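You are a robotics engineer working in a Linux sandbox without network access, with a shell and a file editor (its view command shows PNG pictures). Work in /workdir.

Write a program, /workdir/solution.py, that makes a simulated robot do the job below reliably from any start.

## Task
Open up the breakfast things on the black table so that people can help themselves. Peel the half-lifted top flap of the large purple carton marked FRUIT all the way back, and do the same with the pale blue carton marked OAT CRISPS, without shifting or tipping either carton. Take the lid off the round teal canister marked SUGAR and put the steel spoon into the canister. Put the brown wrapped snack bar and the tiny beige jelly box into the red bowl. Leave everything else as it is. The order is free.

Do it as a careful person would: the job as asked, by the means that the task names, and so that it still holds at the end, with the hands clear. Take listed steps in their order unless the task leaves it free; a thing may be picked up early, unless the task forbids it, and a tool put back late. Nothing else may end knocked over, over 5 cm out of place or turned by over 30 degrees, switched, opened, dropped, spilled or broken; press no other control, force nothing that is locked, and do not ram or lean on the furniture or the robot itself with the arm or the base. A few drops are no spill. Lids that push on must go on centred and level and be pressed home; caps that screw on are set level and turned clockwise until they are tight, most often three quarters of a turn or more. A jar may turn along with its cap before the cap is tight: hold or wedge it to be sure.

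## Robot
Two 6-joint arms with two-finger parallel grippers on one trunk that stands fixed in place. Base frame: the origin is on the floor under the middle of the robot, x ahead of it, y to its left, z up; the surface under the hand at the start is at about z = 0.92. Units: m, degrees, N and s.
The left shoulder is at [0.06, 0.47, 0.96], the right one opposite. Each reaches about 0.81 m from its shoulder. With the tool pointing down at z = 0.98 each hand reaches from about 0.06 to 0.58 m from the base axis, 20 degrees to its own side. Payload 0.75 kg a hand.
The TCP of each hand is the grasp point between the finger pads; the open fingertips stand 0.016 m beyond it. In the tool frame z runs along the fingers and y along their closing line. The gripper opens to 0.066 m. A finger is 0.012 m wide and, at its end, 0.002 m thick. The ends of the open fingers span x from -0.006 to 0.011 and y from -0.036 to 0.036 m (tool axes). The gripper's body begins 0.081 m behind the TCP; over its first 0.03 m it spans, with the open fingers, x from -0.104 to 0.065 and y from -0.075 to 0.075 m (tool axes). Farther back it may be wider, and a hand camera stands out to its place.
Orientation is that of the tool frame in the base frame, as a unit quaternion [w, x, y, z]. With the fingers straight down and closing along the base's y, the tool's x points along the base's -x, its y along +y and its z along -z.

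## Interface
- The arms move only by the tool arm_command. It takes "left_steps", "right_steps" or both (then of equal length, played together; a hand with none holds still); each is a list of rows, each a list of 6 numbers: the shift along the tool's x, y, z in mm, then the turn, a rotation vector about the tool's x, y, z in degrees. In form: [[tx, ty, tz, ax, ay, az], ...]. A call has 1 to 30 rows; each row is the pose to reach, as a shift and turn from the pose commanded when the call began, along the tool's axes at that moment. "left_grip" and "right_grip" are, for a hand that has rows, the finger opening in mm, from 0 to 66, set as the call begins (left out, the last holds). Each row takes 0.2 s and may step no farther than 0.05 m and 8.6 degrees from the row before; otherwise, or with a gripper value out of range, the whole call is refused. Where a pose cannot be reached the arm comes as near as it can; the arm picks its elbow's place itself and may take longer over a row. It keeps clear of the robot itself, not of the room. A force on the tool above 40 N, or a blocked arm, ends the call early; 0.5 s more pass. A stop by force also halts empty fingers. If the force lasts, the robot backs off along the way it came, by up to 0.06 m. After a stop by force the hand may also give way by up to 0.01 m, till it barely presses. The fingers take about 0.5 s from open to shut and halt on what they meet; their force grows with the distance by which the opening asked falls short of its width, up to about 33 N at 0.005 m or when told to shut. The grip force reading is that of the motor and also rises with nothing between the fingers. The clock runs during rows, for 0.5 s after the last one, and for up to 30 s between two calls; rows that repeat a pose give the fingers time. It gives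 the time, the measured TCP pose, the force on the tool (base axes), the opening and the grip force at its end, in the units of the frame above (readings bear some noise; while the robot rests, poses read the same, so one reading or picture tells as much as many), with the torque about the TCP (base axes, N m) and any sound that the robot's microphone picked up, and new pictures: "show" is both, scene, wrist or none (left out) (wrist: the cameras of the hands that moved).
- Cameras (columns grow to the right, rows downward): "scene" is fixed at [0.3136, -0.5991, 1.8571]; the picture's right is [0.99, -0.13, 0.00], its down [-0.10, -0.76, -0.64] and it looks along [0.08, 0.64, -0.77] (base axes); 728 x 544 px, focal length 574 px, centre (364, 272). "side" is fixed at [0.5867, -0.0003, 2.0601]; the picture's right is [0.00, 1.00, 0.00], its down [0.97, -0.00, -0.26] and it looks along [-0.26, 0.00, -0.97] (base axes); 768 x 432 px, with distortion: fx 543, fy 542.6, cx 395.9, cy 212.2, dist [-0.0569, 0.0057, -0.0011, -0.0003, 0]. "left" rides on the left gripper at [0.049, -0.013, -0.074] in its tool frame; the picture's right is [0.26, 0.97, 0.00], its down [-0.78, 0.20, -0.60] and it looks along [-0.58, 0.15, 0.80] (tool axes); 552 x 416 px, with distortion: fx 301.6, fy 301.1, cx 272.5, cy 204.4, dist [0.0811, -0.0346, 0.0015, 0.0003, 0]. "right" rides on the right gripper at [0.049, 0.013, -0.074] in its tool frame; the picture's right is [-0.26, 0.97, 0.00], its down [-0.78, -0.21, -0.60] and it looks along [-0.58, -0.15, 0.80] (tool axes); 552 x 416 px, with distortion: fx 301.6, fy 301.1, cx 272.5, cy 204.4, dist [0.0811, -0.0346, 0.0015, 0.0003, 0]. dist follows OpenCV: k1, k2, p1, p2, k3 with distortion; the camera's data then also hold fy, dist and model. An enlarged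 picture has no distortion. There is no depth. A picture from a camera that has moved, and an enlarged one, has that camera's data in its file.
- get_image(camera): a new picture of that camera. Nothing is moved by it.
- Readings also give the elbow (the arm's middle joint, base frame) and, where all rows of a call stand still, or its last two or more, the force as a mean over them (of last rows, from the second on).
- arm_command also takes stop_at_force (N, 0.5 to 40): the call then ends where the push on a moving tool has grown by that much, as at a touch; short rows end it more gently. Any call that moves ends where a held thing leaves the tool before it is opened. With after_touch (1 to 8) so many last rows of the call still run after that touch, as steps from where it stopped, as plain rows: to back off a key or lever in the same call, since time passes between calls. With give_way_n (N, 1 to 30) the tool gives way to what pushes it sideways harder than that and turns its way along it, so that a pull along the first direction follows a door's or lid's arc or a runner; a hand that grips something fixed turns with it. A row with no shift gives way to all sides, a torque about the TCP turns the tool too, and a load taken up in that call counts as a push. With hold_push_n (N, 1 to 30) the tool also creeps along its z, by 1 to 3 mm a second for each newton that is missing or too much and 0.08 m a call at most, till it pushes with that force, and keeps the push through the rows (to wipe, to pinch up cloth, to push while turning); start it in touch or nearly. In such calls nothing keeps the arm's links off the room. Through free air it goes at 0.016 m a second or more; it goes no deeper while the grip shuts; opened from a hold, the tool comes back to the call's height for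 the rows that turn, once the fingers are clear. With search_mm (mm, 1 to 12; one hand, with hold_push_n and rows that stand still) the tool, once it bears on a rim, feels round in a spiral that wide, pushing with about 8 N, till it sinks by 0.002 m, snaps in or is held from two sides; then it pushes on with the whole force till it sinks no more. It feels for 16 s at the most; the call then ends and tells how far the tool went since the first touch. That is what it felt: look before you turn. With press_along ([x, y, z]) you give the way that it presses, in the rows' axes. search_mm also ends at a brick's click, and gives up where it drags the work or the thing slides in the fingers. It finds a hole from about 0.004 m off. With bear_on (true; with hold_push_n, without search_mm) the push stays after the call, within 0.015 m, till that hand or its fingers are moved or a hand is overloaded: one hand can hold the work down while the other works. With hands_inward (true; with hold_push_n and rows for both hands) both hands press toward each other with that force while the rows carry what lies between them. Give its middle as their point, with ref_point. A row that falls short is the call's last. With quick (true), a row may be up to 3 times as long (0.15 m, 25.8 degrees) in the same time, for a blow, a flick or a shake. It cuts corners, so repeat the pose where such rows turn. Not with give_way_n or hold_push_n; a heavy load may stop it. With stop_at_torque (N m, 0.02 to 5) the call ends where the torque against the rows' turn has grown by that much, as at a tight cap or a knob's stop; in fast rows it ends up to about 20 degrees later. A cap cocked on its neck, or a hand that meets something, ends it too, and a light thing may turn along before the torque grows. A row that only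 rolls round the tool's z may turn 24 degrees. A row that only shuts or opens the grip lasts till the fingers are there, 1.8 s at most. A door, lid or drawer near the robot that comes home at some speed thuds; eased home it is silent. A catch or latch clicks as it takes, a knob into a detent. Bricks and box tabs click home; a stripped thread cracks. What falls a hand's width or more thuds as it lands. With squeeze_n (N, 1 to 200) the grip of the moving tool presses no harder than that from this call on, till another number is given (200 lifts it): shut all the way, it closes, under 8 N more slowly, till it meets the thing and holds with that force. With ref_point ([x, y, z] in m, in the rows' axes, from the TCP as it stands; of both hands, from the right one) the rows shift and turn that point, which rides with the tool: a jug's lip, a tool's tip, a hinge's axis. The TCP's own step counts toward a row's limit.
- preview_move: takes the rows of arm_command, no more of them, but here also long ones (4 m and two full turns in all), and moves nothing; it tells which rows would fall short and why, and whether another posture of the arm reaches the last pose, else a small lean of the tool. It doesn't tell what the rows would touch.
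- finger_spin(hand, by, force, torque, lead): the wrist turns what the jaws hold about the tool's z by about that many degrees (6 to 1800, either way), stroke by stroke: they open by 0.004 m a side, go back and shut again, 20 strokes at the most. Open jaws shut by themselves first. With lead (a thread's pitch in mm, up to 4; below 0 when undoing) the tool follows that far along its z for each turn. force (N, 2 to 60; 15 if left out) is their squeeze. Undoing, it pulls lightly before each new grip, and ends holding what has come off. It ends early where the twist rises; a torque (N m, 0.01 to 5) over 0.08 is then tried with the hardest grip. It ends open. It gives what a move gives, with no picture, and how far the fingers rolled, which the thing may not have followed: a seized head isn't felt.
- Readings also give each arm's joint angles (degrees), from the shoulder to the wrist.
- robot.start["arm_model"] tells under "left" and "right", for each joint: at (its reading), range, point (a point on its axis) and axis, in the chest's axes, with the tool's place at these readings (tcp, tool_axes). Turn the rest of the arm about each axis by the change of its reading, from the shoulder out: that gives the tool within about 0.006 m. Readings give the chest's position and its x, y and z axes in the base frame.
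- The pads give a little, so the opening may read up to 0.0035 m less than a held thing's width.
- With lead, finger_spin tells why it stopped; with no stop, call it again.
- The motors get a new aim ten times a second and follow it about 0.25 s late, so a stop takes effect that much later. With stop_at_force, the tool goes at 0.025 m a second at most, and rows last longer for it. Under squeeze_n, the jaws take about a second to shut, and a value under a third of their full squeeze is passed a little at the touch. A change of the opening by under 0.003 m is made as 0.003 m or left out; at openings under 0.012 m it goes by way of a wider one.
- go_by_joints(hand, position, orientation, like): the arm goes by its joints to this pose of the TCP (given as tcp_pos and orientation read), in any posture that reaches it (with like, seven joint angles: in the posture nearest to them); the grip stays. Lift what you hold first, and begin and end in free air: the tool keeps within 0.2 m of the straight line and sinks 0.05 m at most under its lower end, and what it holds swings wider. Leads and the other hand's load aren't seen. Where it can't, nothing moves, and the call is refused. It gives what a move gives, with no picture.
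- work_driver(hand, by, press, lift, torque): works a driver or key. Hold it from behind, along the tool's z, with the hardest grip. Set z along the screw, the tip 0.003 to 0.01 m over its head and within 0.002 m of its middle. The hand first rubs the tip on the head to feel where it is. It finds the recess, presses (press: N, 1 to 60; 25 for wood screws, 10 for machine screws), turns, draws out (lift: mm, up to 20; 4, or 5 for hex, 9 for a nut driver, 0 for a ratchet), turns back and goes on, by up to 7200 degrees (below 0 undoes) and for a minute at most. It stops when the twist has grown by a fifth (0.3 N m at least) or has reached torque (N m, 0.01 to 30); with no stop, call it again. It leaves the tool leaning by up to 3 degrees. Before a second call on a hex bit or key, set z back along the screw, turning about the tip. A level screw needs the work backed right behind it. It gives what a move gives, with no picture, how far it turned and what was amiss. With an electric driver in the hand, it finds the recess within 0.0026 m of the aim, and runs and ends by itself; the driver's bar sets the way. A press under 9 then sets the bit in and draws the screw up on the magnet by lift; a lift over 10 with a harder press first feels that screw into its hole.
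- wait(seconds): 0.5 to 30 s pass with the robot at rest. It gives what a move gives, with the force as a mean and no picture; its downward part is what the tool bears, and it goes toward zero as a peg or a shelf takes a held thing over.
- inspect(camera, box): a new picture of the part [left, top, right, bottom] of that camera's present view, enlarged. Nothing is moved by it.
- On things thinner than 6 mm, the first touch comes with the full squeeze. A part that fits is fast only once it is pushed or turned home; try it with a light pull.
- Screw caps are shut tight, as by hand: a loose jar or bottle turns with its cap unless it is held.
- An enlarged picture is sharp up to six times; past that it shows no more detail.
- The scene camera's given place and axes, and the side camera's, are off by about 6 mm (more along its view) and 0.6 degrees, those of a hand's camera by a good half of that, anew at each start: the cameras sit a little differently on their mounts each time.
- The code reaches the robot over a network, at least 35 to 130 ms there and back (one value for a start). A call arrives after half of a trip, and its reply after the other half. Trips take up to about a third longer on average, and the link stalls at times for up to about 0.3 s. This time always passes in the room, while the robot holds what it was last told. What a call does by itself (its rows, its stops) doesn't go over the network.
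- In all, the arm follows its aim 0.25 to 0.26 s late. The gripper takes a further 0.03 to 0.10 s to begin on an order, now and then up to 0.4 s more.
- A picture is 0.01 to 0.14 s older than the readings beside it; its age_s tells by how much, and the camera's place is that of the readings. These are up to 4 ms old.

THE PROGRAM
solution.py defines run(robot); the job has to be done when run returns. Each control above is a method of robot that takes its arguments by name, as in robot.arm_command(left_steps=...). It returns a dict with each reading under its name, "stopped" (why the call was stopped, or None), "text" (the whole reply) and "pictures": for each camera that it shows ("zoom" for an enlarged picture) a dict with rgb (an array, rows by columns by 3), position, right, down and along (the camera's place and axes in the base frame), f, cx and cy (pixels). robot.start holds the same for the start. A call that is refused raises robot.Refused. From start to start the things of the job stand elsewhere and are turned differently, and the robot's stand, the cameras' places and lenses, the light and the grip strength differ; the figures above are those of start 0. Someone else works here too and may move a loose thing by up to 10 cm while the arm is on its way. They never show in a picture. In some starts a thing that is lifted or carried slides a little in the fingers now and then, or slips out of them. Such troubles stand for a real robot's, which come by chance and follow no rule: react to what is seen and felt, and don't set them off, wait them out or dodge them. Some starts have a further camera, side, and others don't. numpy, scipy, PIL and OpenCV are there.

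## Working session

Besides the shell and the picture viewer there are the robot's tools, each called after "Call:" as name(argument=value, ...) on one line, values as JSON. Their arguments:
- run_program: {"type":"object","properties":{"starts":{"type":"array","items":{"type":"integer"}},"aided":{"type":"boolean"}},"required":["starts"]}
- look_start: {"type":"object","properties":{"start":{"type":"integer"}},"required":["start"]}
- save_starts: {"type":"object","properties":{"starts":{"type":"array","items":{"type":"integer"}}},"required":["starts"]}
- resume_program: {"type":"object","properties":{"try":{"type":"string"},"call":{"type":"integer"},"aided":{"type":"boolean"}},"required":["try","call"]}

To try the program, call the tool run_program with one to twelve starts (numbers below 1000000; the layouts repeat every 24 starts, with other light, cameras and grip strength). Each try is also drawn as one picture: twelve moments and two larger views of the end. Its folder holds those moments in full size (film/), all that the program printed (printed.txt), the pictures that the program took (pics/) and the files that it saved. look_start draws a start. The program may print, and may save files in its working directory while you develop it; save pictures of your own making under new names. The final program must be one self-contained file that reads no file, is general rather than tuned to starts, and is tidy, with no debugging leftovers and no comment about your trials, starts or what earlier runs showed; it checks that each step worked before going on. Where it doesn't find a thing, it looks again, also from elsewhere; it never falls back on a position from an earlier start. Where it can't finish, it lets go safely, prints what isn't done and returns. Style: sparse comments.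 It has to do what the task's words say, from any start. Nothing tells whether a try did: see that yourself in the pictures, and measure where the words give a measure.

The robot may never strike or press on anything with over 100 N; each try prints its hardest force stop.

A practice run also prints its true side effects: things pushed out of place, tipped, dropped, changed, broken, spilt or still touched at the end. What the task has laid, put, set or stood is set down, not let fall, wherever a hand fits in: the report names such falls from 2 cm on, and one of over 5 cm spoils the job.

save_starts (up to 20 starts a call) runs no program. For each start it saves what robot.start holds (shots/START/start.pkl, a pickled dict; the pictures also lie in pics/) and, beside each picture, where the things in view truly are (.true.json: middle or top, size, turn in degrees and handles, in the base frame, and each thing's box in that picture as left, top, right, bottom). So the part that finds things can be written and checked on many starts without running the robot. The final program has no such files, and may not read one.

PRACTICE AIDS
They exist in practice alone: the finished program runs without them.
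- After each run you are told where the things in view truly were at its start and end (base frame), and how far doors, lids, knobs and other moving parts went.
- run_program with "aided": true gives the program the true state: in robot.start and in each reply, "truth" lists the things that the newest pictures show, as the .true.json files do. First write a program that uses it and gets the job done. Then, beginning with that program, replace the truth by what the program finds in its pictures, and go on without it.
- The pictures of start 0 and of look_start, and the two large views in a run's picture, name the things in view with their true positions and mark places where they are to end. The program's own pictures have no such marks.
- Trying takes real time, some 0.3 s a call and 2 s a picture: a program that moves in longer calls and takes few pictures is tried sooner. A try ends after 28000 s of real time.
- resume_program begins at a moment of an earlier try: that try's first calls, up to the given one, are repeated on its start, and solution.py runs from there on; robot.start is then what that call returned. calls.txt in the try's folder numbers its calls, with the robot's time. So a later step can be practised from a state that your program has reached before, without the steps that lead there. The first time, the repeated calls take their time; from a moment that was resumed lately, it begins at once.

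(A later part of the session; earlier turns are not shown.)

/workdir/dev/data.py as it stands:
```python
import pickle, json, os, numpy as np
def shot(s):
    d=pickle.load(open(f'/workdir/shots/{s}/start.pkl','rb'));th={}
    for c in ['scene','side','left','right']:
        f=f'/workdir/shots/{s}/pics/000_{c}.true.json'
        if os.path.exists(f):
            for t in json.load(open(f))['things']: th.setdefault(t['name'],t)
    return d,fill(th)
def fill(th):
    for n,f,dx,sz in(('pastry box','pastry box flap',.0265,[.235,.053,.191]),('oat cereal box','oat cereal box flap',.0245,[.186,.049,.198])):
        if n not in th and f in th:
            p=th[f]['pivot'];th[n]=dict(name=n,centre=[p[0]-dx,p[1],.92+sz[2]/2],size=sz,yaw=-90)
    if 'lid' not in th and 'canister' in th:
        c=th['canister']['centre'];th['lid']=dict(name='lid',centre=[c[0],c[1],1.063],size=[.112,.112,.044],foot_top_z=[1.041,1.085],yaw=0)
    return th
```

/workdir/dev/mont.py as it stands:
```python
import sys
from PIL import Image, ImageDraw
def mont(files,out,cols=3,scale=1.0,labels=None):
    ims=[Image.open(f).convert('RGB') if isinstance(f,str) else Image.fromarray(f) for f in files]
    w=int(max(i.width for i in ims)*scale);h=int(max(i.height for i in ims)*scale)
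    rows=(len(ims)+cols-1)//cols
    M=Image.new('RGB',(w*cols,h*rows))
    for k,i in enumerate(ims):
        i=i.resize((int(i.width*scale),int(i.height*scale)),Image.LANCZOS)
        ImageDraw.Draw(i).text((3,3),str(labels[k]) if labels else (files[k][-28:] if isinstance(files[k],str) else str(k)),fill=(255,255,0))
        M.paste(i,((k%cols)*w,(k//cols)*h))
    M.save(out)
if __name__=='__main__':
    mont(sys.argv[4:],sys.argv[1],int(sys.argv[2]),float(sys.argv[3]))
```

```bash
cd /workdir && cat src/g_world.py src/h_plan.py
```

```text
# ---------------------------------------------------------------- what is where

LANDMARKS = ('bowl', 'canister', 'fruit')
GOOD_FIT = {'bowl': 0.55, 'canister': 0.5, 'fruit': 0.35, 'oat': 0.4, 'lid': 0.5, 'bar': 0.35, 'jelly': 0.55, 'spoon': 0.55}


class World:
    """Estimates the places of the things and the errors of all cameras together, as one Kalman filter."""

    def __init__(self, robot):
        self.robot, self.things, self.aligned = robot, {}, set()
        self.arms = {name: Arm(robot, name, self.things) for name in ('left', 'right')}
        self.fixed = [name for name in robot.start['pictures'] if name in ('scene', 'side')]
        self.cameras = {**self.arms, **{name: FixedCamera(name) for name in self.fixed}}
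        self.models = {name: Thing(name, UP * TABLE, size=SIZES.get(name, ())) for name in COLOUR}
        spreads = {**{name: camera.spread for name, camera in self.cameras.items()}, **{name: np.ones(4) for name in COLOUR}}
        self.cov = np.diag(np.concatenate(list(spreads.values())) ** 2)
        ends = np.cumsum([len(spread) for spread in spreads.values()])
        self.pending = np.zeros(len(self.cov))
        self.index = {name: np.arange(end - len(spread), end) for (name, spread), end in zip(spreads.items(), ends)}

    def put(self, thing, spread=0.03):
        """Enter a thing at a new and still uncertain place."""
        k = self.index[thing.name]
        self.things[thing.name] = thing
        self.cov[k], self.cov[:, k], self.pending[k] = 0, 0, 0
        self.cov[k, k] = np.array([spread, spread, 0.03 if thing.name in CARTONS else 0.3, 0.03]) ** 2

    def snap(self, name):
        camera = self.cameras[name]
        view = View(self.robot.get_image(camera=name)['pictures'][name])
        view.camera, view.reading = camera, camera.reading(view)
        view.origin, view.axes = camera.place(view.reading, camera.error)
        for arm in self.arms.values():
            if arm is camera:
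                view.opening, view.load = arm.opening, arm.load
            else:
                centres, radii = arm.balls(arm.joints)
                view.hide_balls(centres, radii + 0.012)
        return view

    def prepare(self, view):
        camera = view.camera
        view.origin, view.axes = camera.place(view.reading, camera.error)
        if camera.name in self.arms:
            pos, axes = forward(camera.base(), view.reading + camera.error[:6])[:2]
            load = [] if view.load is None else [(view.load, 0.008)]
            for points, grow in [(finger(view.opening, side), 0.0015) for side in (-1, 1)] + load:
                view.hidden |= view.region(points @ axes.T + pos, grow)
        view.classify()

    def hidden(self, view, thing, everything=False):
        """The pixels of a view in which other things stand before this one, or anywhere."""
        foot = np.array([[*view.origin[:2], TABLE + 0.01]])
        before = [other for name, other in self.things.items() if name not in (thing.name, thing.inside)
                  and (everything or other.inside == thing.name or other.gap(foot) < thing.gap(foot))]
        return np.any([view.hidden] + [view.silhouette(other, 0.004) for other in before], axis=0)

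    def search(self, thing, views, everything=False, within=9.0):
        return Search(thing, views, [self.hidden(view, thing, everything) for view in views], within)

    def align(self, views):
        """First bearings for cameras that may still be some degrees off."""
        sightings = []
        for name in LANDMARKS:
            model = self.things.get(name, self.models[name])
            fits = [(view, Search(model, [view], [view.hidden]).anywhere()) for view in views]
            fits = [(view, fit) for view, fit in fits if merit(fit) > GOOD_FIT[name] and fit.seen > 0.45]
            if fits:
                middle = np.median([fit.pos for _, fit in fits], axis=0)
                if name not in self.things:
                    self.put(min((fit for _, fit in fits), key=lambda fit: norm(fit.pos - middle)))
                sightings += [(view, fit) for view, fit in fits if norm(fit.pos - self.things[name].pos) < 0.08]
        self.adjust(views, sightings)
        self.aligned |= {view.camera.name for view, _ in sightings}

    def locate(self, name, views):
        """Whether the views show the thing, at its last place or at a new one."""
        known, need = self.things.get(name), GOOD_FIT[name]
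        if known:
            search = self.search(known, views)
            still = search.judge([*known.pos[:2], known.yaw])
            if still.seen < 0.2:
                return False
            fit = search.nearby()
            if fit.quality > max(need, still.quality + 0.15) and fit.seen > 0.45:
                self.put(fit)
                return True
            if still.quality > need:
                return True
        model, within = known or self.models[name], 0.16 if known else 9
        sizes = [model.size]
        if name == 'jelly':
            sizes = [SIZES[name], tuple(np.take(SIZES[name], [0, 2, 1]))]
        fits = [self.search(replace(model, size=size), views, True, within).anywhere() if name not in LANDMARKS
                else Search(model, views, [view.hidden for view in views], within).anywhere() for size in sizes]
        fit = max(fits, key=lambda fit: merit(fit) + 0.08 * (fit.size == sizes[0]))
        if merit(fit) > need + 0.05 and fit.seen > 0.45:
            self.put(fit)
            return True
        return False

    def study(self, views, names):
        """Update the estimate from these views; returns the names of the things that they show."""
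        for view in views:
            self.prepare(view)
            k = self.index[view.camera.name]
            self.cov[k, k] += view.camera.drift ** 2
        if any(view.camera.name not in self.aligned for view in views):
            self.align(views)
        found = [name for name in COLOUR if name in names and self.locate(name, views)]
        sightings = []
        for name in found:
            thing, k = self.things[name], self.index[name]
            self.cov[k, k] += np.array([0.001, 0.001, 0.005, 0.005]) ** 2
            marks = self.search(thing, views).marks(thing)
            sightings += [(view, thing) for view, (quality, share) in zip(views, marks) if share > 0.15 and quality > 0.2]
        self.cov, self.pending = self.adjust(views, sightings), 0 * self.pending
        return found

    def adjust(self, views, sightings):
        """Move cameras and things until the outlines lie on the edges in the views. Returns the new covariance."""
        prior = np.linalg.inv(self.cov)
        masks = [self.hidden(view, thing) for view, thing in sightings]
        for turn_number, reach in enumerate((10, 10, 7, 5, 3, 2, 2)):
            normal, pull = prior.copy(), -prior @ self.pending
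            for (view, first), hidden in zip(sightings, masks):
                k = np.r_[self.index[view.camera.name], self.index[first.name]]
                slopes, misses = self.edge_terms(view, first if turn_number == 0 else None, first.name, hidden, reach)
                normal[np.ix_(k, k)] += slopes.T @ slopes
                pull[k] += slopes.T @ misses
            step = np.linalg.solve(normal, pull)
            self.pending += step
            for name, camera in self.cameras.items():
                camera.error = camera.error + step[self.index[name]]
            for name, thing in self.things.items():
                self.things[name] = thing.shifted(step[self.index[name]])
        for view in views:
            view.origin, view.axes = view.camera.place(view.reading, view.camera.error)
        return np.linalg.inv(normal)

    def edge_terms(self, view, guess, name, hidden, reach):
        """Weighted distances from one outline to its edges, and their slopes over the camera's and the thing's values."""
        camera, thing = view.camera, self.things[name]
        view.origin, view.axes = camera.place(view.reading, camera.error)
        guess = guess or thing
        mix, normals = view.contour(guess, hidden)
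        if len(mix) < 8:
            return np.zeros((0, len(camera.error) + 4)), np.zeros(0)
        eye, moved = guess.local(view.origin), copy(view)

        def across(change, base=thing):
            moved.origin, moved.axes = camera.place(view.reading, camera.error + change[:-4])
            each = base.shifted(change[-4:])
            return (moved.project(mix @ each.world(np.vstack(each.shells() + each.details(eye)))) * normals).sum(1)

        steps = np.eye(len(camera.error) + 4) * 1e-5
        corners = guess.world(np.vstack(guess.shells() + guess.details(eye)))
        offsets, found = view.edges(view.project(mix @ corners), normals, reach)
        now = across(0 * steps[0])
        slopes = np.transpose([across(step) - now for step in steps]) / 1e-5
        misses = across(0 * steps[0], guess) + offsets - now
        noise = np.hypot(0.6, 0.0007 / view.pixel_size(thing.pos)) * max(1, len(mix) / 25) ** 0.5
        weight = found / noise / np.hypot(1, offsets / (reach / 3.5))
        return slopes * weight[:, None], misses * weight

    def clutter(self, views, radius, cell=0.002):
        """Points on the table's plane, and the share of a disc around each that does not look like bare table."""
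        plane = table_grid(cell, 0.15)
        total, weights = 0.2, 1
        for view in views:
            pixels = view.project(plane)
            hidden = np.any([view.hidden] + [view.silhouette(thing, 0.004) for thing in self.things.values()], axis=0)
            shown = ndimage.binary_erosion((view.sample(hidden, pixels, 1) < 0.1) & (view.depth(plane) > 0.02), iterations=4)
            colour = np.log(view.sample(view.balanced, pixels) + 0.05)
            light = ndimage.grey_opening(colour.mean(2), 11)
            tint = norm(cv2.blur(colour - colour.mean(2, keepdims=True), (7, 7)))
            rough = ndimage.gaussian_gradient_magnitude(light, 1.5) / cell
            odd = np.clip(np.max([tint / 0.03 - 1.3, rough / 40 - 0.2, light / 0.2 - 3], axis=0), 0, 1)
            weight = shown * 0.02 / view.pixel_size(plane.mean((0, 1)))
            total, weights = total + weight * odd, weights + weight
        disc = cv2.getStructuringElement(cv2.MORPH_ELLIPSE, (2 * int(radius / cell) + 1,) * 2)
        return plane[::5, ::5].reshape(-1, 3), cv2.filter2D(total / weights, -1, disc / disc.sum())[::5, ::5].ravel()


# ---------------------------------------------------------------- plans

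def flap_tip(arm):
    """The end of the lower finger while the open hand lies on its side."""
    return np.array([TIP_X, -arm.side * (WIDE / 2 + 0.0013), TIP_Z])


def flap_line(carton):
    """The way of a fingertip, as x and z from the hinge: in under the flap, up over the hinge and down behind it."""
    width = carton.size[0]
    angles = np.r_[np.arange(80, 160, 10), 159, 166] * DEG
    radii = np.interp(angles, angles[[0, -1]], [width - 0.011, width - 0.015])
    arc = np.c_[-radii * np.cos(angles), radii * np.sin(angles)]
    if carton.flap > 115 * DEG:
        return np.vstack([arc[1] + [-0.14, 0.02], arc[1] + [-0.06, 0.01], arc[1:]])
    height = max(0.009, width * np.sin(min(carton.flap, 70 * DEG)) - 0.024)
    return np.vstack([[(-width - 0.09, height + 0.01), (-width - 0.025, height), (0.019 - width, height),
                       (0.021 - width, height + 0.008)], arc])


def flap_poses(arm, carton, style):
    y, azimuth, steep = style
    x, z = flap_line(carton).T
    tips = carton.world(np.c_[x + carton.size[0] / 2, np.full(len(x), y), z + carton.size[2]])
    frames = [pointing(azimuth, pitch * DEG, arm.side * np.pi / 2) for pitch in np.interp(x, [-0.02, 0.03], [26, steep])]
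    return [(tip - axes @ flap_tip(arm), axes) for tip, axes in zip(tips, frames)]


def flap_style(arm, carton):
    """Where along the flap the finger works, from which side, and how steeply at the end."""
    planner = copy(arm)
    planner.things = {**arm.things, carton.name: replace(carton, flap=FLAP_OPEN)}
    options = [(3 * y + 0.15 * share, (y * arm.side, arm.bearing(carton.pos) * share, steep))
               for y, share, steep in product((0.02, 0.04, 0.055), (0, 0.35, 0.7, 1), (38, 34, 30, 26))]
    style, _ = cheapest(options, lambda style: squeeze_cost(
        planner.room(flap_poses(arm, carton, style), hand_balls(WIDE), (carton.name,)), 0.003, 0.02))
    if style is None:
        raise Setback(f'the flap of the {carton.name} carton is out of reach')
    return style


def backed_off(pos, axes):
    return pos + (UP - axes[:, 2]) * 0.036, axes


@dataclass
class Hold:
    """A way to take a thing: TCP and tool axes in its frame, the axes once the jaws have squared it up, and its width."""
    point: np.ndarray
    axes: np.ndarray
    squared: np.ndarray
    width: float

    def poses(self, thing):
        """The pose above the thing and the pose at it."""
        pose = thing.world(self.point), rot(2, thing.yaw) @ self.axes
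        return backed_off(*pose), pose

    def placed(self, pos, axes):
        return pos + axes @ self.point, axes @ self.squared

    def left(self, thing, pos, axes):
        """The thing as the tool leaves it at this pose."""
        frame = axes @ self.squared.T
        return replace(thing, pos=pos - frame @ self.point, yaw=np.arctan2(frame[1, 0], frame[0, 0]))

    def load(self, thing):
        points = np.vstack(thing.shells())
        return (points[::len(points) // 40 + 1] - self.point) @ self.squared

    @property
    def opening(self):
        return min(WIDE, self.width + 0.028)


def holds(thing):
    """Ways to take a thing, each with a cost."""
    ways, tilts, skews = [(0, 0, 0.0)], np.arange(-55, 56, 11), [(0, 0)]
    if thing.name == 'lid':
        spot, floor = (0, 0, 0.039), 0.028
        ways = [(angle, 0.021, 0) for angle in range(0, 180, 20)]
        tilts = np.arange(-44, 45, 11)
    elif thing.name == 'spoon':
        spot, floor = (-0.05, 0, 0.0055), 0
        ways, tilts, skews = [(0, 0.01, 0)], np.arange(-35, 1, 7), [(0, 0), (-12, 0), (12, 0), (0, -6), (0, 6)]
    else:
        length, width, height = thing.size
        spot, floor = (0, 0, max(height - 0.014, height / 2)), 0.002
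        ways = [(0, width, 0.6 * (width > 0.04))] + [(90, length, 0.6)] * (length < 0.06)
        skews = list(product((0, -13, 13, -26, 26), (0, -10, 10, -20, 20)))
    options = []
    for (angle, width, cost), flip, tilt, (twist, lean) in product(ways, (0, np.pi), tilts, skews):
        squared = rot(2, angle * DEG) @ rot(1, np.pi + tilt * DEG) @ rot(2, flip)
        axes = rot(2, twist * DEG) @ squared @ rot(0, lean * DEG)
        point = spot - axes[:, 2] * (TIP_Z - min(0.011, spot[2]))
        corners = np.vstack([finger(width, side, [0]) for side in (-1, 1)]) @ axes.T + point
        point[2] += max(0, floor - corners[:, 2].min())
        if thing.size:
            width = max(width, np.ptp(block(*thing.size) @ axes[:, 1])) if thing.name == 'jelly' else width
        if width < WIDE - 0.008:
            liked = -21 if thing.name == 'spoon' else 0
            options.append((cost + ((tilt - liked) / 55) ** 2 + abs(twist) / 40 + abs(lean) / 20, Hold(point, axes, squared, width)))
    return options


def bowl_floor(bowl, points):
    """Height of the bowl's inside under each point."""
    radius, height = PROFILES['bowl'][:-1].T
    return bowl.pos[2] + np.interp(norm((points - bowl.pos)[:, :2]) + 0.002, radius, np.maximum(height + 0.003, 0.007))


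def rests_in_bowl(thing, bowl, other):
    """Places for a thing in the bowl: in the middle, or beside what is there. Each is a cost and a way down."""
    if other:
        yaws = other.yaw + np.arange(4) * np.pi / 2
        spots = [(yaw, other.world([0, side * (other.size[1] / 2 + 0.003 + abs(block(*thing.size) @ rot(2, yaw - other.yaw)[1]).max()), 0]))
                 for yaw in yaws for side in (-1, 1)]
    else:
        spots = [(yaw, bowl.pos) for yaw in np.arange(0, 360, 15) * DEG]
    options = []
    for yaw, pos in spots:
        points = replace(thing, pos=pos * [1, 1, 0], yaw=yaw).outline()
        pos = np.r_[pos[:2], (bowl_floor(bowl, points) - points[:, 2]).max()]
        options.append((15 * norm((pos - bowl.pos)[:2]), [(pos + UP * 0.06, rot(2, yaw)), (pos, rot(2, yaw))]))
    return options


def spots_for_lid(arm, points, clutter):
    """The best few places for the lid on the table, each with a cost."""
    radius = PROFILES['lid'][0, 0]
    cost = 25 * clutter + norm(points - arm.things['canister'].pos) + 40 * np.maximum(0, norm(points - arm.shoulder) - 0.5)
    for name, thing in arm.things.items():
        if name != 'lid':
            plenty = 0.05 if name in ('spoon', 'bowl') else 0.03
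            gap = np.min([thing.gap(points + UP * height) for height in (0.005, 0.045)], axis=0) - radius
            cost += 2 * np.clip(1 - gap / plenty, 0, 2) ** 2 + 99 * (gap < 0.008)
    spots = []
    for k in np.argsort(cost)[:200]:
        if cost[k] < 9 and all(norm(points[k] - spot) > 0.025 for _, spot in spots):
            spots.append((cost[k], points[k]))
    return spots[:6]


def rests_on_table(spots):
    return [(cost, [(spot + UP * 0.06, rot(2, yaw)), (spot, rot(2, yaw))])
            for (cost, spot), yaw in product(spots, np.arange(0, 360, 20) * DEG)]


def rests_in_canister(canister):
    """Ways for the spoon to go in upright and to end leaning, with its tip on the floor."""
    options, tip = [], np.array([SIZES['spoon'][0] / 2, 0, 0.012])
    for spin, side, lean in product(np.arange(0, 360, 15), (0, -45, 45, -90, 90, 180), (26, 18)):
        upright, away = rot(2, spin * DEG) @ rot(1, np.pi / 2), rot(2, (spin + 180 + side) * DEG)
        tips = canister.pos + UP * 0.165, canister.pos + UP * 0.009 - away[:, 0] * 0.021
        frames = [turn(away[:, 1] * angle * DEG) @ upright for angle in (4, lean)]
        options.append((abs(side) / 400 + (26 - lean) / 50, [(point - axes @ tip, axes) for point, axes in zip(tips, frames)]))
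    return options


def best_rest(arm, thing, hold, rests, touch):
    """The tool's poses above and at the best of the rests, and its cost."""
    load, hand = hold.load(thing), hand_balls(hold.width + 0.01)
    load = np.c_[load, np.zeros(len(load))]
    options = []
    for cost, way in rests:
        poses = [hold.placed(*pose) for pose in way]
        path = [arm.solve(*pose) for pose in poses]
        if all(q is not None for q in path):
            options.append((cost + 0.08 * abs(path[1][3]) + 0.03 * abs(path[1][5]) + 0.2 * norm(path[1] - path[0]), poses))

    def extra(poses):
        path = [arm.solve(*pose) for pose in poses_between(*poses, 3)]
        return squeeze_cost(min(arm.clearance(path, hand, touch[1:]), arm.clearance(path, load, touch) + 0.005), 0.002, 0.015)
    return cheapest(options, extra)


def best_hold(arm, thing, rests, touch):
    """The best hold for taking a thing to one of the rests."""
    planner = copy(arm)
    planner.things = {name: other for name, other in arm.things.items() if name != thing.name}
    options = []
    for cost, hold in holds(thing):
        path = [arm.solve(*pose) for pose in hold.poses(thing)]
        if all(q is not None for q in path):
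            options.append((cost + 0.08 * abs(path[1][3]) + 0.04 * abs(path[1][5]) + 0.2 * norm(path[1] - path[0]), hold))
    least, own = min(cost for cost, _ in rests), ('table', 'canister' if thing.pos[2] > TABLE + 0.1 else thing.name)

    def extra(hold):
        cost = squeeze_cost(arm.room(poses_between(*hold.poses(thing), 2), hand_balls(hold.opening), own), 0.003, 0.02)
        return cost if cost == np.inf else cost + best_rest(planner, thing, hold, rests, touch)[1] - least
    hold, _ = cheapest(options, extra)
    if hold is None:
        raise Setback(f'no way to take the {thing.name}')
    return hold
```

```bash
cd /workdir && cat src/i_job.py; cat dev/rec.py dev/e9.py dev/dry.py dev/tr.py dev/jt.py dev/replay.py dev/moves.py; ls runs
```

```text
# ---------------------------------------------------------------- the job

SURVEY = [(0.21, 0.28, 1.22, -35, 80, 0), (0.32, 0.41, 1.24, -35, 70, 60), (0.36, 0.36, 1.23, 10, 75, 100)]
HANDS = {'bar': 'right', 'jelly': 'right', 'oat': 'right', 'fruit': 'left', 'lid': 'left', 'spoon': 'left'}
GOALS = {'bar': ('bowl', 'jelly'), 'jelly': ('bowl', 'bar'), 'lid': ('table',), 'spoon': ('canister',)}
TRIES = 6


class Job:
    def __init__(self, robot):
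        self.robot, self.world = robot, World(robot)
        self.things, self.arms = self.world.things, self.world.arms
        self.done, self.unsure, self.held = set(), set(), None

    def park(self, arm):
        if norm(arm.read - arm.home) > 0.2:
            arm.travel(arm.home + arm.error[:6], grip=WIDE)

    def study(self, views, names):
        found = self.world.study(views, names)
        self.unsure -= set(found)
        return found

    def survey(self, names):
        for arm in self.arms.values():
            self.park(arm)
        views = [self.world.snap(name) for name in self.world.fixed]
        for arm in self.arms.values():
            for x, y, z, azimuth, pitch, roll in SURVEY:
                axes = pointing(azimuth * arm.side * DEG, pitch * DEG, roll * arm.side * DEG)
                arm.travel(arm.solve(np.array([x, y * arm.side, z]), axes), grip=WIDE)
                views.append(self.world.snap(arm.name))
            arm.find_lens(views[-len(SURVEY):])
            self.park(arm)
        found = self.study(views, names)
        self.clutter = self.world.clutter(views, 0.066)
        return found

    def look(self, arm, name):
        """Make sure that the thing is still where it was."""
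        before = self.things[name]
        if not self.study([self.world.snap(arm.name), self.world.snap('scene')], [name]):
            self.unsure.add(name)
            raise Setback(f'the {name} is not in view')
        if not before.near(self.things[name]):
            raise Setback(f'the {name} has moved')

    def face(self, arm, name, axes=None):
        """Bring the hand's camera to where it sees the whole thing, if possible with these tool axes."""
        thing = self.things[name]
        choices = [(abs(pitch - 75) / 200 + abs(roll) / 1000, pointing(arm.bearing(thing.pos), pitch * DEG, roll * DEG))
                   for pitch in (50, 65, 80) for roll in range(-150, 151, 50)]
        if axes is not None:
            choices = [(norm(turn_vector(each @ axes.T)) / 5, each) for each in [axes] + [each for _, each in choices]]
        points = thing.outline()
        arm.travel(arm.vantage(points[::len(points) // 30 + 1], choices, (name, thing.inside)), grip=WIDE)

    def find(self, arm, name):
        if name in self.unsure and name in self.things:
            self.face(arm, name)
            self.study([self.world.snap(camera) for camera in (arm.name, *self.world.fixed)], [name])
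        if (name in self.unsure or name not in self.things) and not self.survey([name]):
            raise Setback(f'the {name} was not found')

    def open_flap(self, arm, name):
        self.find(arm, name)
        style = flap_style(arm, self.things[name])
        arm.travel(arm.solve(*flap_poses(arm, self.things[name], style)[0]), grip=WIDE)
        self.look(arm, name)
        arm.glide(*flap_poses(arm, self.things[name], style)[:2], 0.012)
        self.look(arm, name)
        poses = flap_poses(arm, self.things[name], style)
        arm.settle(poses[1], 0.004)
        for start, end in zip(poses[1:], poses[2:]):
            arm.glide(start, end, 0.0055)
        pos, axes = arm.pose
        arm.line(pos + UP * 0.04 - axes[:, 2] * 0.02)
        self.things[name] = replace(self.things[name], flap=FLAP_OPEN)
        arm.travel(arm.solve(*poses[0]))
        self.look(arm, name)

    def rests(self, arm, thing):
        if thing.name == 'lid':
            return rests_on_table(spots_for_lid(arm, *self.clutter))
        if thing.name == 'spoon':
            return rests_in_canister(self.things['canister'])
        other = self.things.get(GOALS[thing.name][1])
        return rests_in_bowl(thing, self.things['bowl'], other if other and other.inside else None)

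    def target(self, name):
        if name == 'lid' and self.things['canister'].covered:
            return replace(self.world.models['lid'], pos=self.things['canister'].pos + UP * LID_SEAT)
        return self.things[name]

    def pick(self, arm, name):
        mark = 'canister' if name == 'lid' and self.things['canister'].covered else name
        self.find(arm, mark)
        hold = best_hold(arm, self.target(name), self.rests(arm, self.target(name)), GOALS[name])
        if name == 'spoon':
            self.face(arm, name, hold.poses(self.target(name))[0][1])
            self.look(arm, mark)
        arm.travel(arm.solve(*hold.poses(self.target(name))[0]), grip=WIDE)
        self.look(arm, mark)
        hover, grasp = hold.poses(self.target(name))
        arm.line(*hover)
        arm.glide(hover, poses_between(hover, grasp, 2)[1], 0.012)
        self.look(arm, mark)
        thing = self.target(name)
        hover, (pos, axes) = hold.poses(thing)
        half = poses_between(hover, (pos, axes), 2)[1]
        arm.line(*half, grip=hold.opening)
        if arm.glide(half, (pos - UP * 0.002 * (name == 'spoon'), axes), 0.006, 0.004) > 0.008:
            raise Setback(f'something is in the way to the {name}')
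        if name == 'jelly':
            arm.pinch(hold.width, 3.5)
        else:
            arm.grip(0, squeeze_n=14 if name == 'bar' else 200)
        arm.load, self.held = hold.load(thing), (thing, hold)
        if self.things.pop(name, None) is None:
            self.things['canister'].covered = False
        if not self.holding(arm):
            raise Setback(f'the fingers missed the {name}')
        arm.line(arm.pose[0] + UP * 0.022, stride=0.008)
        arm.line(*hover)

    def holding(self, arm):
        return arm.opening > 0.4 * self.held[1].width and arm.squeeze > 1.2

    def place(self, arm, thing, hold):
        goal = GOALS[thing.name]

        def plan():
            poses, _ = best_rest(arm, thing, hold, self.rests(arm, thing), goal)
            if poses is None:
                raise Setback(f'no way to put the {thing.name} down')
            return poses

        above, rest = plan()
        arm.travel(arm.solve(*above))
        if goal[0] in self.things:
            self.look(arm, goal[0])
            above, rest = plan()
        arm.line(*above)
        low = poses_between(above, rest, int(norm(above[0] - rest[0]) / 0.024))[-2]
        arm.glide(above, low, 0.015)
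        if goal[0] in self.things:
            self.look(arm, goal[0])
        arm.glide(low, rest, 0.005, 0.0035)
        if not self.holding(arm):
            raise Setback(f'the {thing.name} has slipped')
        arm.load, self.held = None, None
        arm.grip(arm.opening + (0.016 if 'bowl' in goal else 0.028), squeeze_n=200)
        arm.line(*backed_off(*arm.pose), stride=0.012)
        if thing.name != 'spoon':
            self.world.put(replace(hold.left(thing, *rest), inside='bowl' * ('bowl' in goal)))
        self.face(arm, goal[0] if goal[0] in self.things else thing.name)
        self.study([self.world.snap(camera) for camera in (arm.name, *self.world.fixed)], [goal[0], thing.name] if thing.name != 'spoon' else goal)

    def recover(self, arm):
        if self.held and not self.holding(arm):
            thing, hold = self.held
            arm.load, self.held = None, None
            if thing.name == 'lid' and norm(arm.pose[0] - hold.poses(thing)[1][0]) < 0.015:
                self.things['canister'].covered = True
            else:
                self.world.put(replace(hold.left(thing, *arm.pose), pos=np.r_[arm.pose[0][:2], TABLE]))
                self.unsure.add(thing.name)
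            arm.grip(hold.opening, squeeze_n=200)
        arm.withdraw()

    def attempt(self, name):
        arm = self.arms[HANDS[name]]
        for number in range(TRIES):
            try:
                if number:
                    self.recover(arm)
                if name in CARTONS:
                    self.open_flap(arm, name)
                else:
                    if not self.held:
                        self.pick(arm, name)
                    self.place(arm, *self.held)
                self.done.add(name)
                return
            except (Setback, self.robot.Refused) as trouble:
                print(f'{name}: {trouble}')

    def run(self):
        self.survey([name for name in COLOUR if name != 'lid'])
        for name, hand in HANDS.items():
            for other in self.arms.values():
                if other.name != hand:
                    self.park(other)
            self.attempt(name)
        for arm in self.arms.values():
            self.park(arm)


def run(robot):
    Job(robot).run()
import pickle,time,copy as _cp
class Rec:
    """dev wrapper: logs calls, truth, and World state before each study"""
    def __init__(s,robot):
        s._r=robot;s.start=robot.start;s.Refused=robot.Refused;s.f=open('dev.txt','w');s.truth={};s.n=0;s.take(robot.start)
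    def take(s,r):
        for t in r.get('truth') or []: s.truth[t['name']]=t
    def say(s,*a): print(*a,file=s.f,flush=True)
    def __getattr__(s,m):
        def call(**kw):
            r=getattr(s._r,m)(**kw);s.n+=1;s.take(r);s.last=r
            with open('calls.pkl','ab') as f: pickle.dump((m,kw,{k:v for k,v in r.items() if k not in('pictures',)}),f)
            if m=='get_image': s.pic=r['pictures'][kw['camera']];s.say('#%d pic %s'%(s.n,kw['camera']))
            elif m=='arm_command':
                h='left' if 'left_steps' in kw else 'right'
                s.say('#%d t%.0f %s rows%d end%s grip%s -> tcp%s F%s op%.4f gf%.0f %s %s'%(s.n,r['time_s'],h[0],len(kw[h+'_steps']),np.round(kw[h+'_steps'][-1],1).tolist(),kw.get(h+'_grip'),np.round(r[h+'_tcp_pos'],4).tolist(),np.round(r[h+'_force']).tolist(),r[h+'_opening'],r[h+'_grasp_force'],r['stopped'] or '',[l for l in r['text'].split('\n') if 'sound' in l or 'heard' in l] or ''))
            return r
        return call
TN={'fruit':'pastry box flap','oat':'oat cereal box flap','canister':'canister','bowl':'bowl','bar':'snack bar','jelly':'jelly box','spoon':'spoon','lid':'lid'}
def _err(R,W,names):
    out=[]
    for n in names:
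        t=W.things.get(n);T=R.truth.get(TN[n])
        if t is None or T is None: out.append(n+'?');continue
        if n in CARTONS:
            c=np.array(T['pivot'])-[t.size[0]/2,0,0];out.append('%s %d,%d/%.0f fl%.0f(%.0f) piv%s'%(n,*np.round((t.pos-c)[:2]*1000),t.yaw/DEG,t.flap/DEG,T['now'],T['pivot']))
        else: out.append('%s %d,%d/%.0f'%(n,*np.round((t.pos[:2]-T['centre'][:2])*1000),wrap(t.yaw/DEG-T['yaw'],360 if n=='spoon' else 180) if t.size else 0))
    return ' | '.join(out)
def _hook():
    snap0,study0,sb0=World.snap,World.study,Setback.__init__
    def snap(W,name):
        v=snap0(W,name);v.raw=(name,{**W.robot.pic},{h:(a.read,a.opening,a.load) for h,a in W.arms.items()});return v
    def study(W,views,names,*a,**k):
        R=W.robot
        state=dict(things={n:vars(t) for n,t in W.things.items()},cov=W.cov,pending=W.pending,aligned=W.aligned,err={n:c.error for n,c in W.cameras.items()},lens={n:c.lens_error for n,c in W.arms.items()})
        pickle.dump((state,[v.raw for v in views],list(names),R.truth),open('study_%03d.pkl'%R.n,'wb'))
        t0=time.process_time();f=study0(W,views,names,*a,**k)
        R.say('  study%d %s found %s :: %s cpu%.1f'%(R.n,list(names),f,_err(R,W,[n for n in COLOUR if n in names]),time.process_time()-t0));return f
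    World.snap,World.study=snap,study
_hook()
def dev(robot):
    R=Rec(robot);pickle.dump(robot.start,open('start.pkl','wb'));return R
def run(robot):
    Job(dev(robot)).run()
"""kinematic stand-in: python3 dev/dry.py LAYOUT... runs solution.py with perception stubbed by the truth"""
import sys,os,runpy,tempfile,time,types;sys.path.insert(0,'/workdir/dev')
import numpy as np
from data import shot
from scipy.spatial.transform import Rotation
class Dry:
    class Refused(Exception): pass
    def __init__(s,st,G):
        s.start=st;s.G=G;s.r={k:v for k,v in st.items()};s.n=0;s.rows=0;s.pics=0;s.width=lambda h,g:g if g else .02
    def get_image(s,camera): s.pics+=1;return dict(pictures={camera:s.start['pictures'][camera]})
    def arm_command(s,**kw):
        s.n+=1;r=dict(s.r,stopped=None,text='')
        for h in('left','right'):
            if h+'_steps' not in kw: continue
            rows=np.array(kw[h+'_steps']);assert 1<=len(rows)<=30,len(rows);s.rows+=len(rows)
            P=np.vstack([[0,0,0],rows[:,:3]]);Q=Rotation.from_rotvec(np.vstack([[0,0,0],rows[:,3:]]),degrees=True)
            assert np.linalg.norm(np.diff(P,axis=0),axis=1).max()<=50 and np.degrees((Q[:-1].inv()*Q[1:]).magnitude()).max()<=8.6,'row too long'
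            w,*v=r[h+'_orientation'];R=Rotation.from_quat([*v,w]);r[h+'_tcp_pos']=r[h+'_tcp_pos']+R.apply(P[-1])/1000
            q=(R*Q[-1]).as_quat();r[h+'_orientation']=[q[3],*q[:3]]
            if h+'_grip' in kw: r[h+'_opening']=s.width(h,kw[h+'_grip']/1000);r[h+'_grasp_force']=5*(kw.get('squeeze_n',200)<100 or kw[h+'_grip']==0)
        s.r=r;return r
def load(s,path='/workdir/solution.py'):
    m=types.ModuleType('sol_');sys.modules['sol_']=m;exec(compile(open(path).read(),path,'exec'),m.__dict__);G=m.__dict__
    import wv
    st,th=shot(s);T={n:G['Thing'](**vars(t)) for n,t in wv.true_things(th).items()}
    def study(W,views,names,*a,**k):
        for n in names:
            if n not in W.things and n in T: W.put(T[n])
        return [n for n in names if n in W.things]
    G['World'].study=study;G['Arm'].find_lens=lambda *a:None
    def clutter(W,views,radius):
        P=G['table_grid'](.01,.15).reshape(-1,3);b=th['camera power brick']['centre']
        return P,1.*((P[:,0]<b[0]-.335+radius)|(P[:,1]>b[1]+.085-radius)|((P[:,0]>b[0]-.07-radius)&(P[:,1]>b[1]-.03-radius)))
    G['World'].clutter=clutter
    return G,Dry(st,G),T
def one(s):
    import io,contextlib,traceback
    G,R,T=load(s);t0=time.time();f=io.StringIO()
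    with contextlib.redirect_stdout(f):
        try: G['run'](R)
        except Exception: print(traceback.format_exc()[-700:])
    return 'L%d calls %d rows %d pics %d t%.0f %s'%(s,R.n,R.rows,R.pics,time.time()-t0,f.getvalue().strip())
if __name__=='__main__':
    os.chdir(tempfile.mkdtemp())
    from multiprocessing import Pool
    for o in Pool(2).imap(one,[int(a) for a in sys.argv[1:]] or range(24)): print(o,flush=True)
"""python3 dev/tr.py 016_start0 'jelly' A B : calls A..B with the truth of one thing"""
import sys;sys.path.insert(0,'/workdir/dev')
from moves import *
d='/workdir/runs/'+sys.argv[1];L=calls(d);nm=sys.argv[2];a,b=int(sys.argv[3]),int(sys.argv[4])
f=lambda v,k=1000:','.join('%d'%round(x*k) for x in v)
for i in range(a-1,min(b,len(L))):
    m,kw,r=L[i]
    if m!='arm_command': print(i+1,'pic',kw['camera'][:2]) if kw['camera'] in('left','right') else 0;continue
    h='left' if 'left_steps' in kw else 'right'
    T=[t for t in r.get('truth') or [] if t['name'].startswith(nm) and (nm.endswith('flap') or 'flap' not in t['name'])]
    t=T[0] if T else None
    tt='' if not t else ('piv %s a%.0f'%(f(t['pivot']),t['now']) if 'pivot' in t else '%s y%d t%d'%(f(t['centre']),t['yaw'],t.get('tilt',0)))
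    print(i+1,'n%d'%len(kw[h+'_steps']),f(r[h+'_tcp_pos']),'F'+f(r[h+'_force'],1),('g%.1f/%s>'%(kw[h+'_grip'],kw.get('squeeze_n','')) if h+'_grip' in kw else '')+'o%.1f f%.1f'%(r[h+'_opening']*1000,r[h+'_grasp_force']),'|',tt,'STOP' if r['stopped'] else '')
"""joint-space trace: commanded step, measured step, cmd-meas"""
import sys;sys.path.insert(0,'/workdir/dev')
from moves import *
from sol import *
def trace(d):
    st=pickle.load(open(d+'/start.pkl','rb'));out=[]
    def pose(r,h):
        w,*v=r[h+'_orientation'];return np.array(r[h+'_tcp_pos']),Rotation.from_quat([*v,w]).as_matrix()
    sh={h:np.add(st['chest position'],st['arm_model'][h]['point'][1]) for h in('left','right')}
    cmd={h:(np.array([.3,.47*np.sign(sh[h][1]),1.16]),pointing(0,np.pi/2)) for h in sh};me={h:inverse(sh[h],*pose(st,h)) for h in sh}
    for i,(m,kw,r) in enumerate(calls(d)):
        if m!='arm_command': continue
        h='left' if 'left_steps' in kw else 'right';row=np.array(kw[h+'_steps'][-1]);p,A=cmd[h];c0=inverse(sh[h],p,A)
        cmd[h]=(p+A@row[:3]/1000,A@turn(row[3:]*DEG))
        if r['stopped']: cmd[h]=pose(r,h)
        c1=inverse(sh[h],*cmd[h]);q=inverse(sh[h],*pose(r,h));out.append(dict(n=i+1,h=h,c0=c0,c1=c1,q0=me[h],q1=q,r=r,kw=kw,sh=sh[h]));me[h]=q
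    return out
if __name__=='__main__':
    f=lambda v:' '.join('%5.2f'%x for x in v[[0,1,2,4]]/DEG)
    for t in trace('/workdir/runs/'+sys.argv[1]):
        if int(sys.argv[2])<=t['n']<=int(sys.argv[3]): print(t['n'],'dc',f(t['c1']-t['c0']),' dq',f(t['q1']-t['q0']),' c-q',f(t['c1']-t['q1']),'S' if t['r']['stopped'] else '')
from wv import *
import glob
class Fake:
    def get_image(s,camera): return dict(pictures={camera:s.pic})
def rdir(s): return sorted(glob.glob(f'/workdir/runs/*_start{s}'))[-1]
def studies(s): return sorted(int(f[-7:-4]) for f in glob.glob(rdir(s)+'/study_*.pkl'))
def restore(s,n):
    d=rdir(s);r=Fake();r.start=pickle.load(open(d+'/start.pkl','rb'));J=Job(r);W=J.world
    st,raws,names,truth=pickle.load(open(d+'/study_%03d.pkl'%n,'rb'))
    W.things.update({k:Thing(**{a:b for a,b in v.items() if a in Thing.__dataclass_fields__}) for k,v in st['things'].items()});W.cov,W.pending,W.aligned=st['cov'],st['pending'],st['aligned']
    for k,c in W.cameras.items(): c.error=st['err'][k]
    for k,a in W.arms.items(): a.lens_error=st['lens'][k]
    views=[]
    for name,pic,arms in raws:
        r.pic=pic
        for h,(rd,op,ld) in arms.items(): W.arms[h].read,W.arms[h].opening,W.arms[h].load=rd,op,ld
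        views.append(W.snap(name))
    return J,views,names,truth
if __name__=='__main__':
    ims=[];lab=[]
    for a in sys.argv[3:]:
        s,ns=a.split(':') if ':' in a else (a,None)
        for n in ([int(x) for x in ns.split(',')] if ns else studies(s)[1:]):
            J,views,names,truth=restore(s,n);f=J.world.study(views,names)
            for v in views: ims.append(show(v,[J.things[k] for k in names if k in J.things]));lab.append(f'{s}:{n} {f}')
    mont(ims,'view/m.png',int(sys.argv[1]),float(sys.argv[2]),lab)
"""print jumps of things in the truth of a run: python3 dev/moves.py RUNDIR..."""
import pickle,sys,numpy as np
def calls(d):
    f=open(d+'/calls.pkl','rb');L=[]
    while 1:
        try:L.append(pickle.load(f))
        except EOFError:return L
if __name__=='__main__':
  for d in sys.argv[1:]:
    last={};at={}
    for i,(m,kw,r) in enumerate(calls(d)):
        for t in r.get('truth') or []:
            n=t['name'];c=np.array(t['centre'])
            if n in('pastry pack',): continue
            if n in last and np.linalg.norm((c-last[n])[:2])>.012 and abs(c[2]-last[n][2])<.002: print(d[-10:],'#%d..%d'%(at[n],i+1),n,last[n],c,m)
            last[n]=c;at[n]=i+1
003_start0
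004_start0
005_start0
005_start21
005_start7
006_start2
007_start0
007_start14
007_start19
007_start22
007_start5
007_start9
008_start25
008_start27
008_start28
008_start30
008_start32
008_start34
008_start36
008_start39
008_start41
008_start43
008_start45
008_start46
009_start48
009_start69
010_start48
010_start69
011_start48
012_start48
013_start48
014_start0
014_start2
015_start2
016_start0
016_start1
016_start10
016_start3
016_start4
016_start5
```

```bash
cd /workdir && cat runs/016_start1/printed.txt; grep study runs/016_start1/dev.txt | tail -22 | cut -c1-220; cat dev/wv.py; cat dev/build.py
```

```text
bar: the bar has moved
bar: the bar has moved
spoon: the spoon is not in view
spoon: the spoon is not in view
spoon: the spoon is not in view
spoon: the spoon is not in view
spoon: the spoon is not in view
spoon: the spoon is not in view
  study252 ['spoon'] found ['spoon'] :: spoon 1,-2/1 cpu0.2
  study258 ['spoon'] found [] :: spoon 1,-2/1 cpu0.1
  study263 ['spoon'] found ['spoon'] :: spoon 1,-1/1 cpu0.2
  study266 ['spoon'] found ['spoon'] :: spoon 1,-1/1 cpu0.2
  study269 ['spoon'] found ['spoon'] :: spoon 1,-2/1 cpu0.2
  study275 ['spoon'] found [] :: spoon 1,-2/1 cpu0.2
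  study280 ['spoon'] found ['spoon'] :: spoon 1,-1/1 cpu0.3
  study283 ['spoon'] found ['spoon'] :: spoon 1,-1/1 cpu0.2
  study286 ['spoon'] found ['spoon'] :: spoon 1,-2/1 cpu0.2
  study292 ['spoon'] found [] :: spoon 1,-2/1 cpu0.2
  study297 ['spoon'] found ['spoon'] :: spoon 1,-1/1 cpu0.3
  study300 ['spoon'] found ['spoon'] :: spoon 1,-1/1 cpu0.2
  study303 ['spoon'] found ['spoon'] :: spoon 1,-2/1 cpu0.2
  study309 ['spoon'] found [] :: spoon 1,-2/1 cpu0.1
  study314 ['spoon'] found ['spoon'] :: spoon 1,-1/1 cpu0.3
  study317 ['spoon'] found ['spoon'] :: spoon 1,-1/1 cpu0.2
  study320 ['spoon'] found ['spoon'] :: spoon 1,-2/1 cpu0.2
  study326 ['spoon'] found [] :: spoon 1,-2/1 cpu0.1
  study331 ['spoon'] found ['spoon'] :: spoon 1,-1/1 cpu0.3
  study334 ['spoon'] found ['spoon'] :: spoon 1,-1/1 cpu0.2
  study337 ['spoon'] found ['spoon'] :: spoon 1,-2/1 cpu0.2
  study343 ['spoon'] found [] :: spoon 1,-2/1 cpu0.1
import sys,pickle; sys.path.insert(0,'dev')
from sol import *
from data import *
from mont import mont
np.set_printoptions(precision=2,suppress=True,linewidth=160)
TN={'fruit':'pastry box','oat':'oat cereal box','canister':'canister','bowl':'bowl','bar':'snack bar','jelly':'jelly box','spoon':'spoon'}
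def true_things(th):
    out={}
    for n,tn in TN.items():
        if tn not in th: continue
        T=th[tn];yaw=T['yaw']*DEG if n in('bar','jelly','spoon') else 0
        out[n]=Thing(n,np.array([*T['centre'][:2],TABLE]),yaw,SIZES.get(n,()))
    return out
def log(s,run='007'):
    L=pickle.load(open(f'/workdir/runs/{run}_start{s}/log.pkl','rb'));th=shot(s%24)[1]
    return L[0][1],L[1:],true_things(th)
def rpose(r,h):
    w,*v=r[h+'_orientation'];return np.array(r[h+'_tcp_pos']),Rotation.from_quat([*v,w]).as_matrix()
def show(v,things):
    im=np.uint8(v.rgb).copy();im[v.hidden]=im[v.hidden]//2+np.uint8([0,0,60])
    for t in things:
        for p in t.shells()+t.details(t.local(v.origin)):
            if v.depth(t.world(p)).min()>.02: cv2.polylines(im,[v.hull(t.world(p))],True,(0,255,0),1,shift=4)
    return im
def errs(W,T):
    out=[]
    for n,t in W.things.items():
        if n in T:
            dy=wrap((t.yaw-T[n].yaw)/DEG,360 if n=='spoon' else 180) if n not in('bowl','canister') else 0
            out.append('%s %d,%d/%d'%(n[:3],*np.round((t.pos-T[n].pos)[:2]*1000),round(dy)))
    return ' | '.join(out)
import glob,sys
src=''.join(open(f).read() for f in sorted(glob.glob('/workdir/src/*.py')))
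open('/workdir/dev/sol.py','w').write(src)
if len(sys.argv)>1:
    open('/workdir/solution.py','w').write(src+''.join('\n'+open(f).read() for f in sys.argv[1:] if f!='final'))
```

```bash
cd /workdir && for s in 0 3 4 5 10; do echo == $s; cat runs/016_start$s/printed.txt | cut -c1-200; done
```

```text
== 0
jelly: the right arm was stopped: stopped in row 3 (right hand): the held thing left the tool; the commanded pose is now the measured one
jelly: the right arm was stopped: stopped in row 3 (right hand): the held thing left the tool; the commanded pose is now the measured one
jelly: the right arm was stopped: stopped in row 3 (right hand): the held thing left the tool; the commanded pose is now the measured one
jelly: the right arm was stopped: stopped in row 3 (right hand): the held thing left the tool; the commanded pose is now the measured one
jelly: the right arm was stopped: stopped in row 4 (right hand): the held thing left the tool; the commanded pose is now the measured one
spoon: the left arm was stopped: stopped in row 4 (left hand): the held thing left the tool; the commanded pose is now the measured one
== 3
jelly: the right arm was stopped: stopped in row 5 (right hand): the held thing left the tool; the commanded pose is now the measured one
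jelly: the jelly has moved
jelly: the right arm was stopped: stopped in row 4 (right hand): the held thing left the tool; the commanded pose is now the measured one
jelly: the jelly has moved
jelly: something is in the way to the jelly
jelly: something is in the way to the jelly
== 4
spoon: the left arm was stopped: stopped in row 1 (left hand): the force on the tool passed its limit at 40 N (the readings are from after the stop); the commanded pose is now the measured one
spoon: the spoon has moved
spoon: the spoon has slipped
spoon: the spoon was not found
spoon: the spoon was not found
spoon: the spoon was not found
== 5
jelly: the right arm was stopped: stopped in row 2 (right hand): the held thing left the tool; the commanded pose is now the measured one
jelly: the right arm was stopped: stopped in row 5 (right hand): the held thing left the tool; the commanded pose is now the measured one
jelly: the jelly has moved
lid: the canister is not in view
lid: something is in the way to the lid
lid: the canister is not in view
lid: something is in the way to the lid
lid: the canister is not in view
lid: something is in the way to the lid
spoon: no way to take the spoon
spoon: no way to take the spoon
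spoon: no way to take the spoon
spoon: no way to take the spoon
spoon: no way to take the spoon
spoon: no way to take the spoon
== 10
jelly: the right arm was stopped: stopped in row 5 (right hand): the held thing left the tool; the commanded pose is now the measured one
jelly: the jelly has moved
jelly: something is in the way to the jelly
jelly: the right arm was stopped: stopped in row 4 (right hand): the held thing left the tool; the commanded pose is now the measured one
jelly: something is in the way to the jelly
jelly: the right arm was stopped: stopped in row 4 (right hand): the held thing left the tool; the commanded pose is now the measured one
fruit: the fruit has moved
fruit: the flap of the fruit carton is out of reach
fruit: the flap of the fruit carton is out of reach
fruit: the flap of the fruit carton is out of reach
fruit: the flap of the fruit carton is out of reach
fruit: the flap of the fruit carton is out of reach
lid: the left arm was stopped: stopped in row 1 (left hand): the held thing left the tool; the commanded pose is now the measured one
lid: no way to take the lid
lid: no way to take the lid
lid: no way to take the lid
lid: no way to take the lid
lid: no way to take the lid
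spoon: something is in the way to the spoon
spoon: something is in the way to the spoon
```

```bash
cd /workdir && python3 dev/build.py && python3 dev/replay.py 4 0.8 1:252,258 5:255,277 2>&1 | tail -3; grep -n study runs/016_start5/dev.txt | sed -n 1,60p | cut -c1-150 | tail -28
```

```text
67:  study60 ['jelly'] found ['jelly'] :: jelly -1,3/0 cpu0.2
75:  study67 ['jelly'] found ['jelly'] :: jelly -1,3/0 cpu0.2
91:  study82 ['jelly'] found ['jelly'] :: jelly 0,3/-1 cpu0.2
99:  study89 ['jelly'] found ['jelly'] :: jelly -1,3/-0 cpu0.2
116:  study105 ['jelly'] found ['jelly'] :: jelly -1,1/1 cpu0.2
120:  study108 ['jelly'] found ['jelly'] :: jelly -1,1/1 cpu0.2
128:  study115 ['jelly'] found ['jelly'] :: jelly -1,2/1 cpu0.2
147:  study133 ['bowl'] found ['bowl'] :: bowl -4,3/0 cpu0.2
153:  study138 ['bowl'] found ['bowl'] :: bowl -4,3/0 cpu0.2
167:  study151 ['bowl', 'jelly'] found ['bowl', 'jelly'] :: bowl -3,4/0 | jelly 4,-5/-1 cpu0.4
171:  study154 ['oat'] found ['oat'] :: oat -1,1/-0 fl38(40) piv[0.574, -0.201, 1.118] cpu0.2
180:  study162 ['oat'] found ['oat'] :: oat -2,1/-0 fl39(40) piv[0.574, -0.201, 1.118] cpu0.2
218:  study199 ['oat'] found ['oat'] :: oat -2,2/-0 fl171(167) piv[0.575, -0.201, 1.118] cpu0.2
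225:  study205 ['fruit'] found ['fruit'] :: fruit -2,0/-0 fl38(40) piv[0.577, 0.049, 1.111] cpu0.1
234:  study213 ['fruit'] found ['fruit'] :: fruit -2,0/-0 fl38(40) piv[0.577, 0.049, 1.111] cpu0.2
274:  study252 ['fruit'] found ['fruit'] :: fruit -19,4/-0 fl170(130) piv[0.597, 0.046, 1.111] cpu0.1
278:  study255 ['canister'] found [] :: canister -1,0/0 cpu0.1
283:  study259 ['canister'] found ['canister'] :: canister -1,0/0 cpu0.2
288:  study263 ['canister'] found ['canister'] :: canister -1,1/0 cpu0.2
295:  study269 ['canister'] found ['canister'] :: canister -2,1/0 cpu0.2
304:  study277 ['canister'] found [] :: canister -2,1/0 cpu0.1
309:  study281 ['canister'] found ['canister'] :: canister 0,0/0 cpu0.2
314:  study285 ['canister'] found ['canister'] :: canister -1,0/0 cpu0.2
321:  study291 ['canister'] found ['canister'] :: canister -1,0/0 cpu0.2
331:  study300 ['canister'] found [] :: canister -1,0/0 cpu0.1
336:  study304 ['canister'] found ['canister'] :: canister 0,-1/0 cpu0.2
341:  study308 ['canister'] found ['canister'] :: canister 0,0/0 cpu0.2
348:  study314 ['canister'] found ['canister'] :: canister 0,0/0 cpu0.2
```

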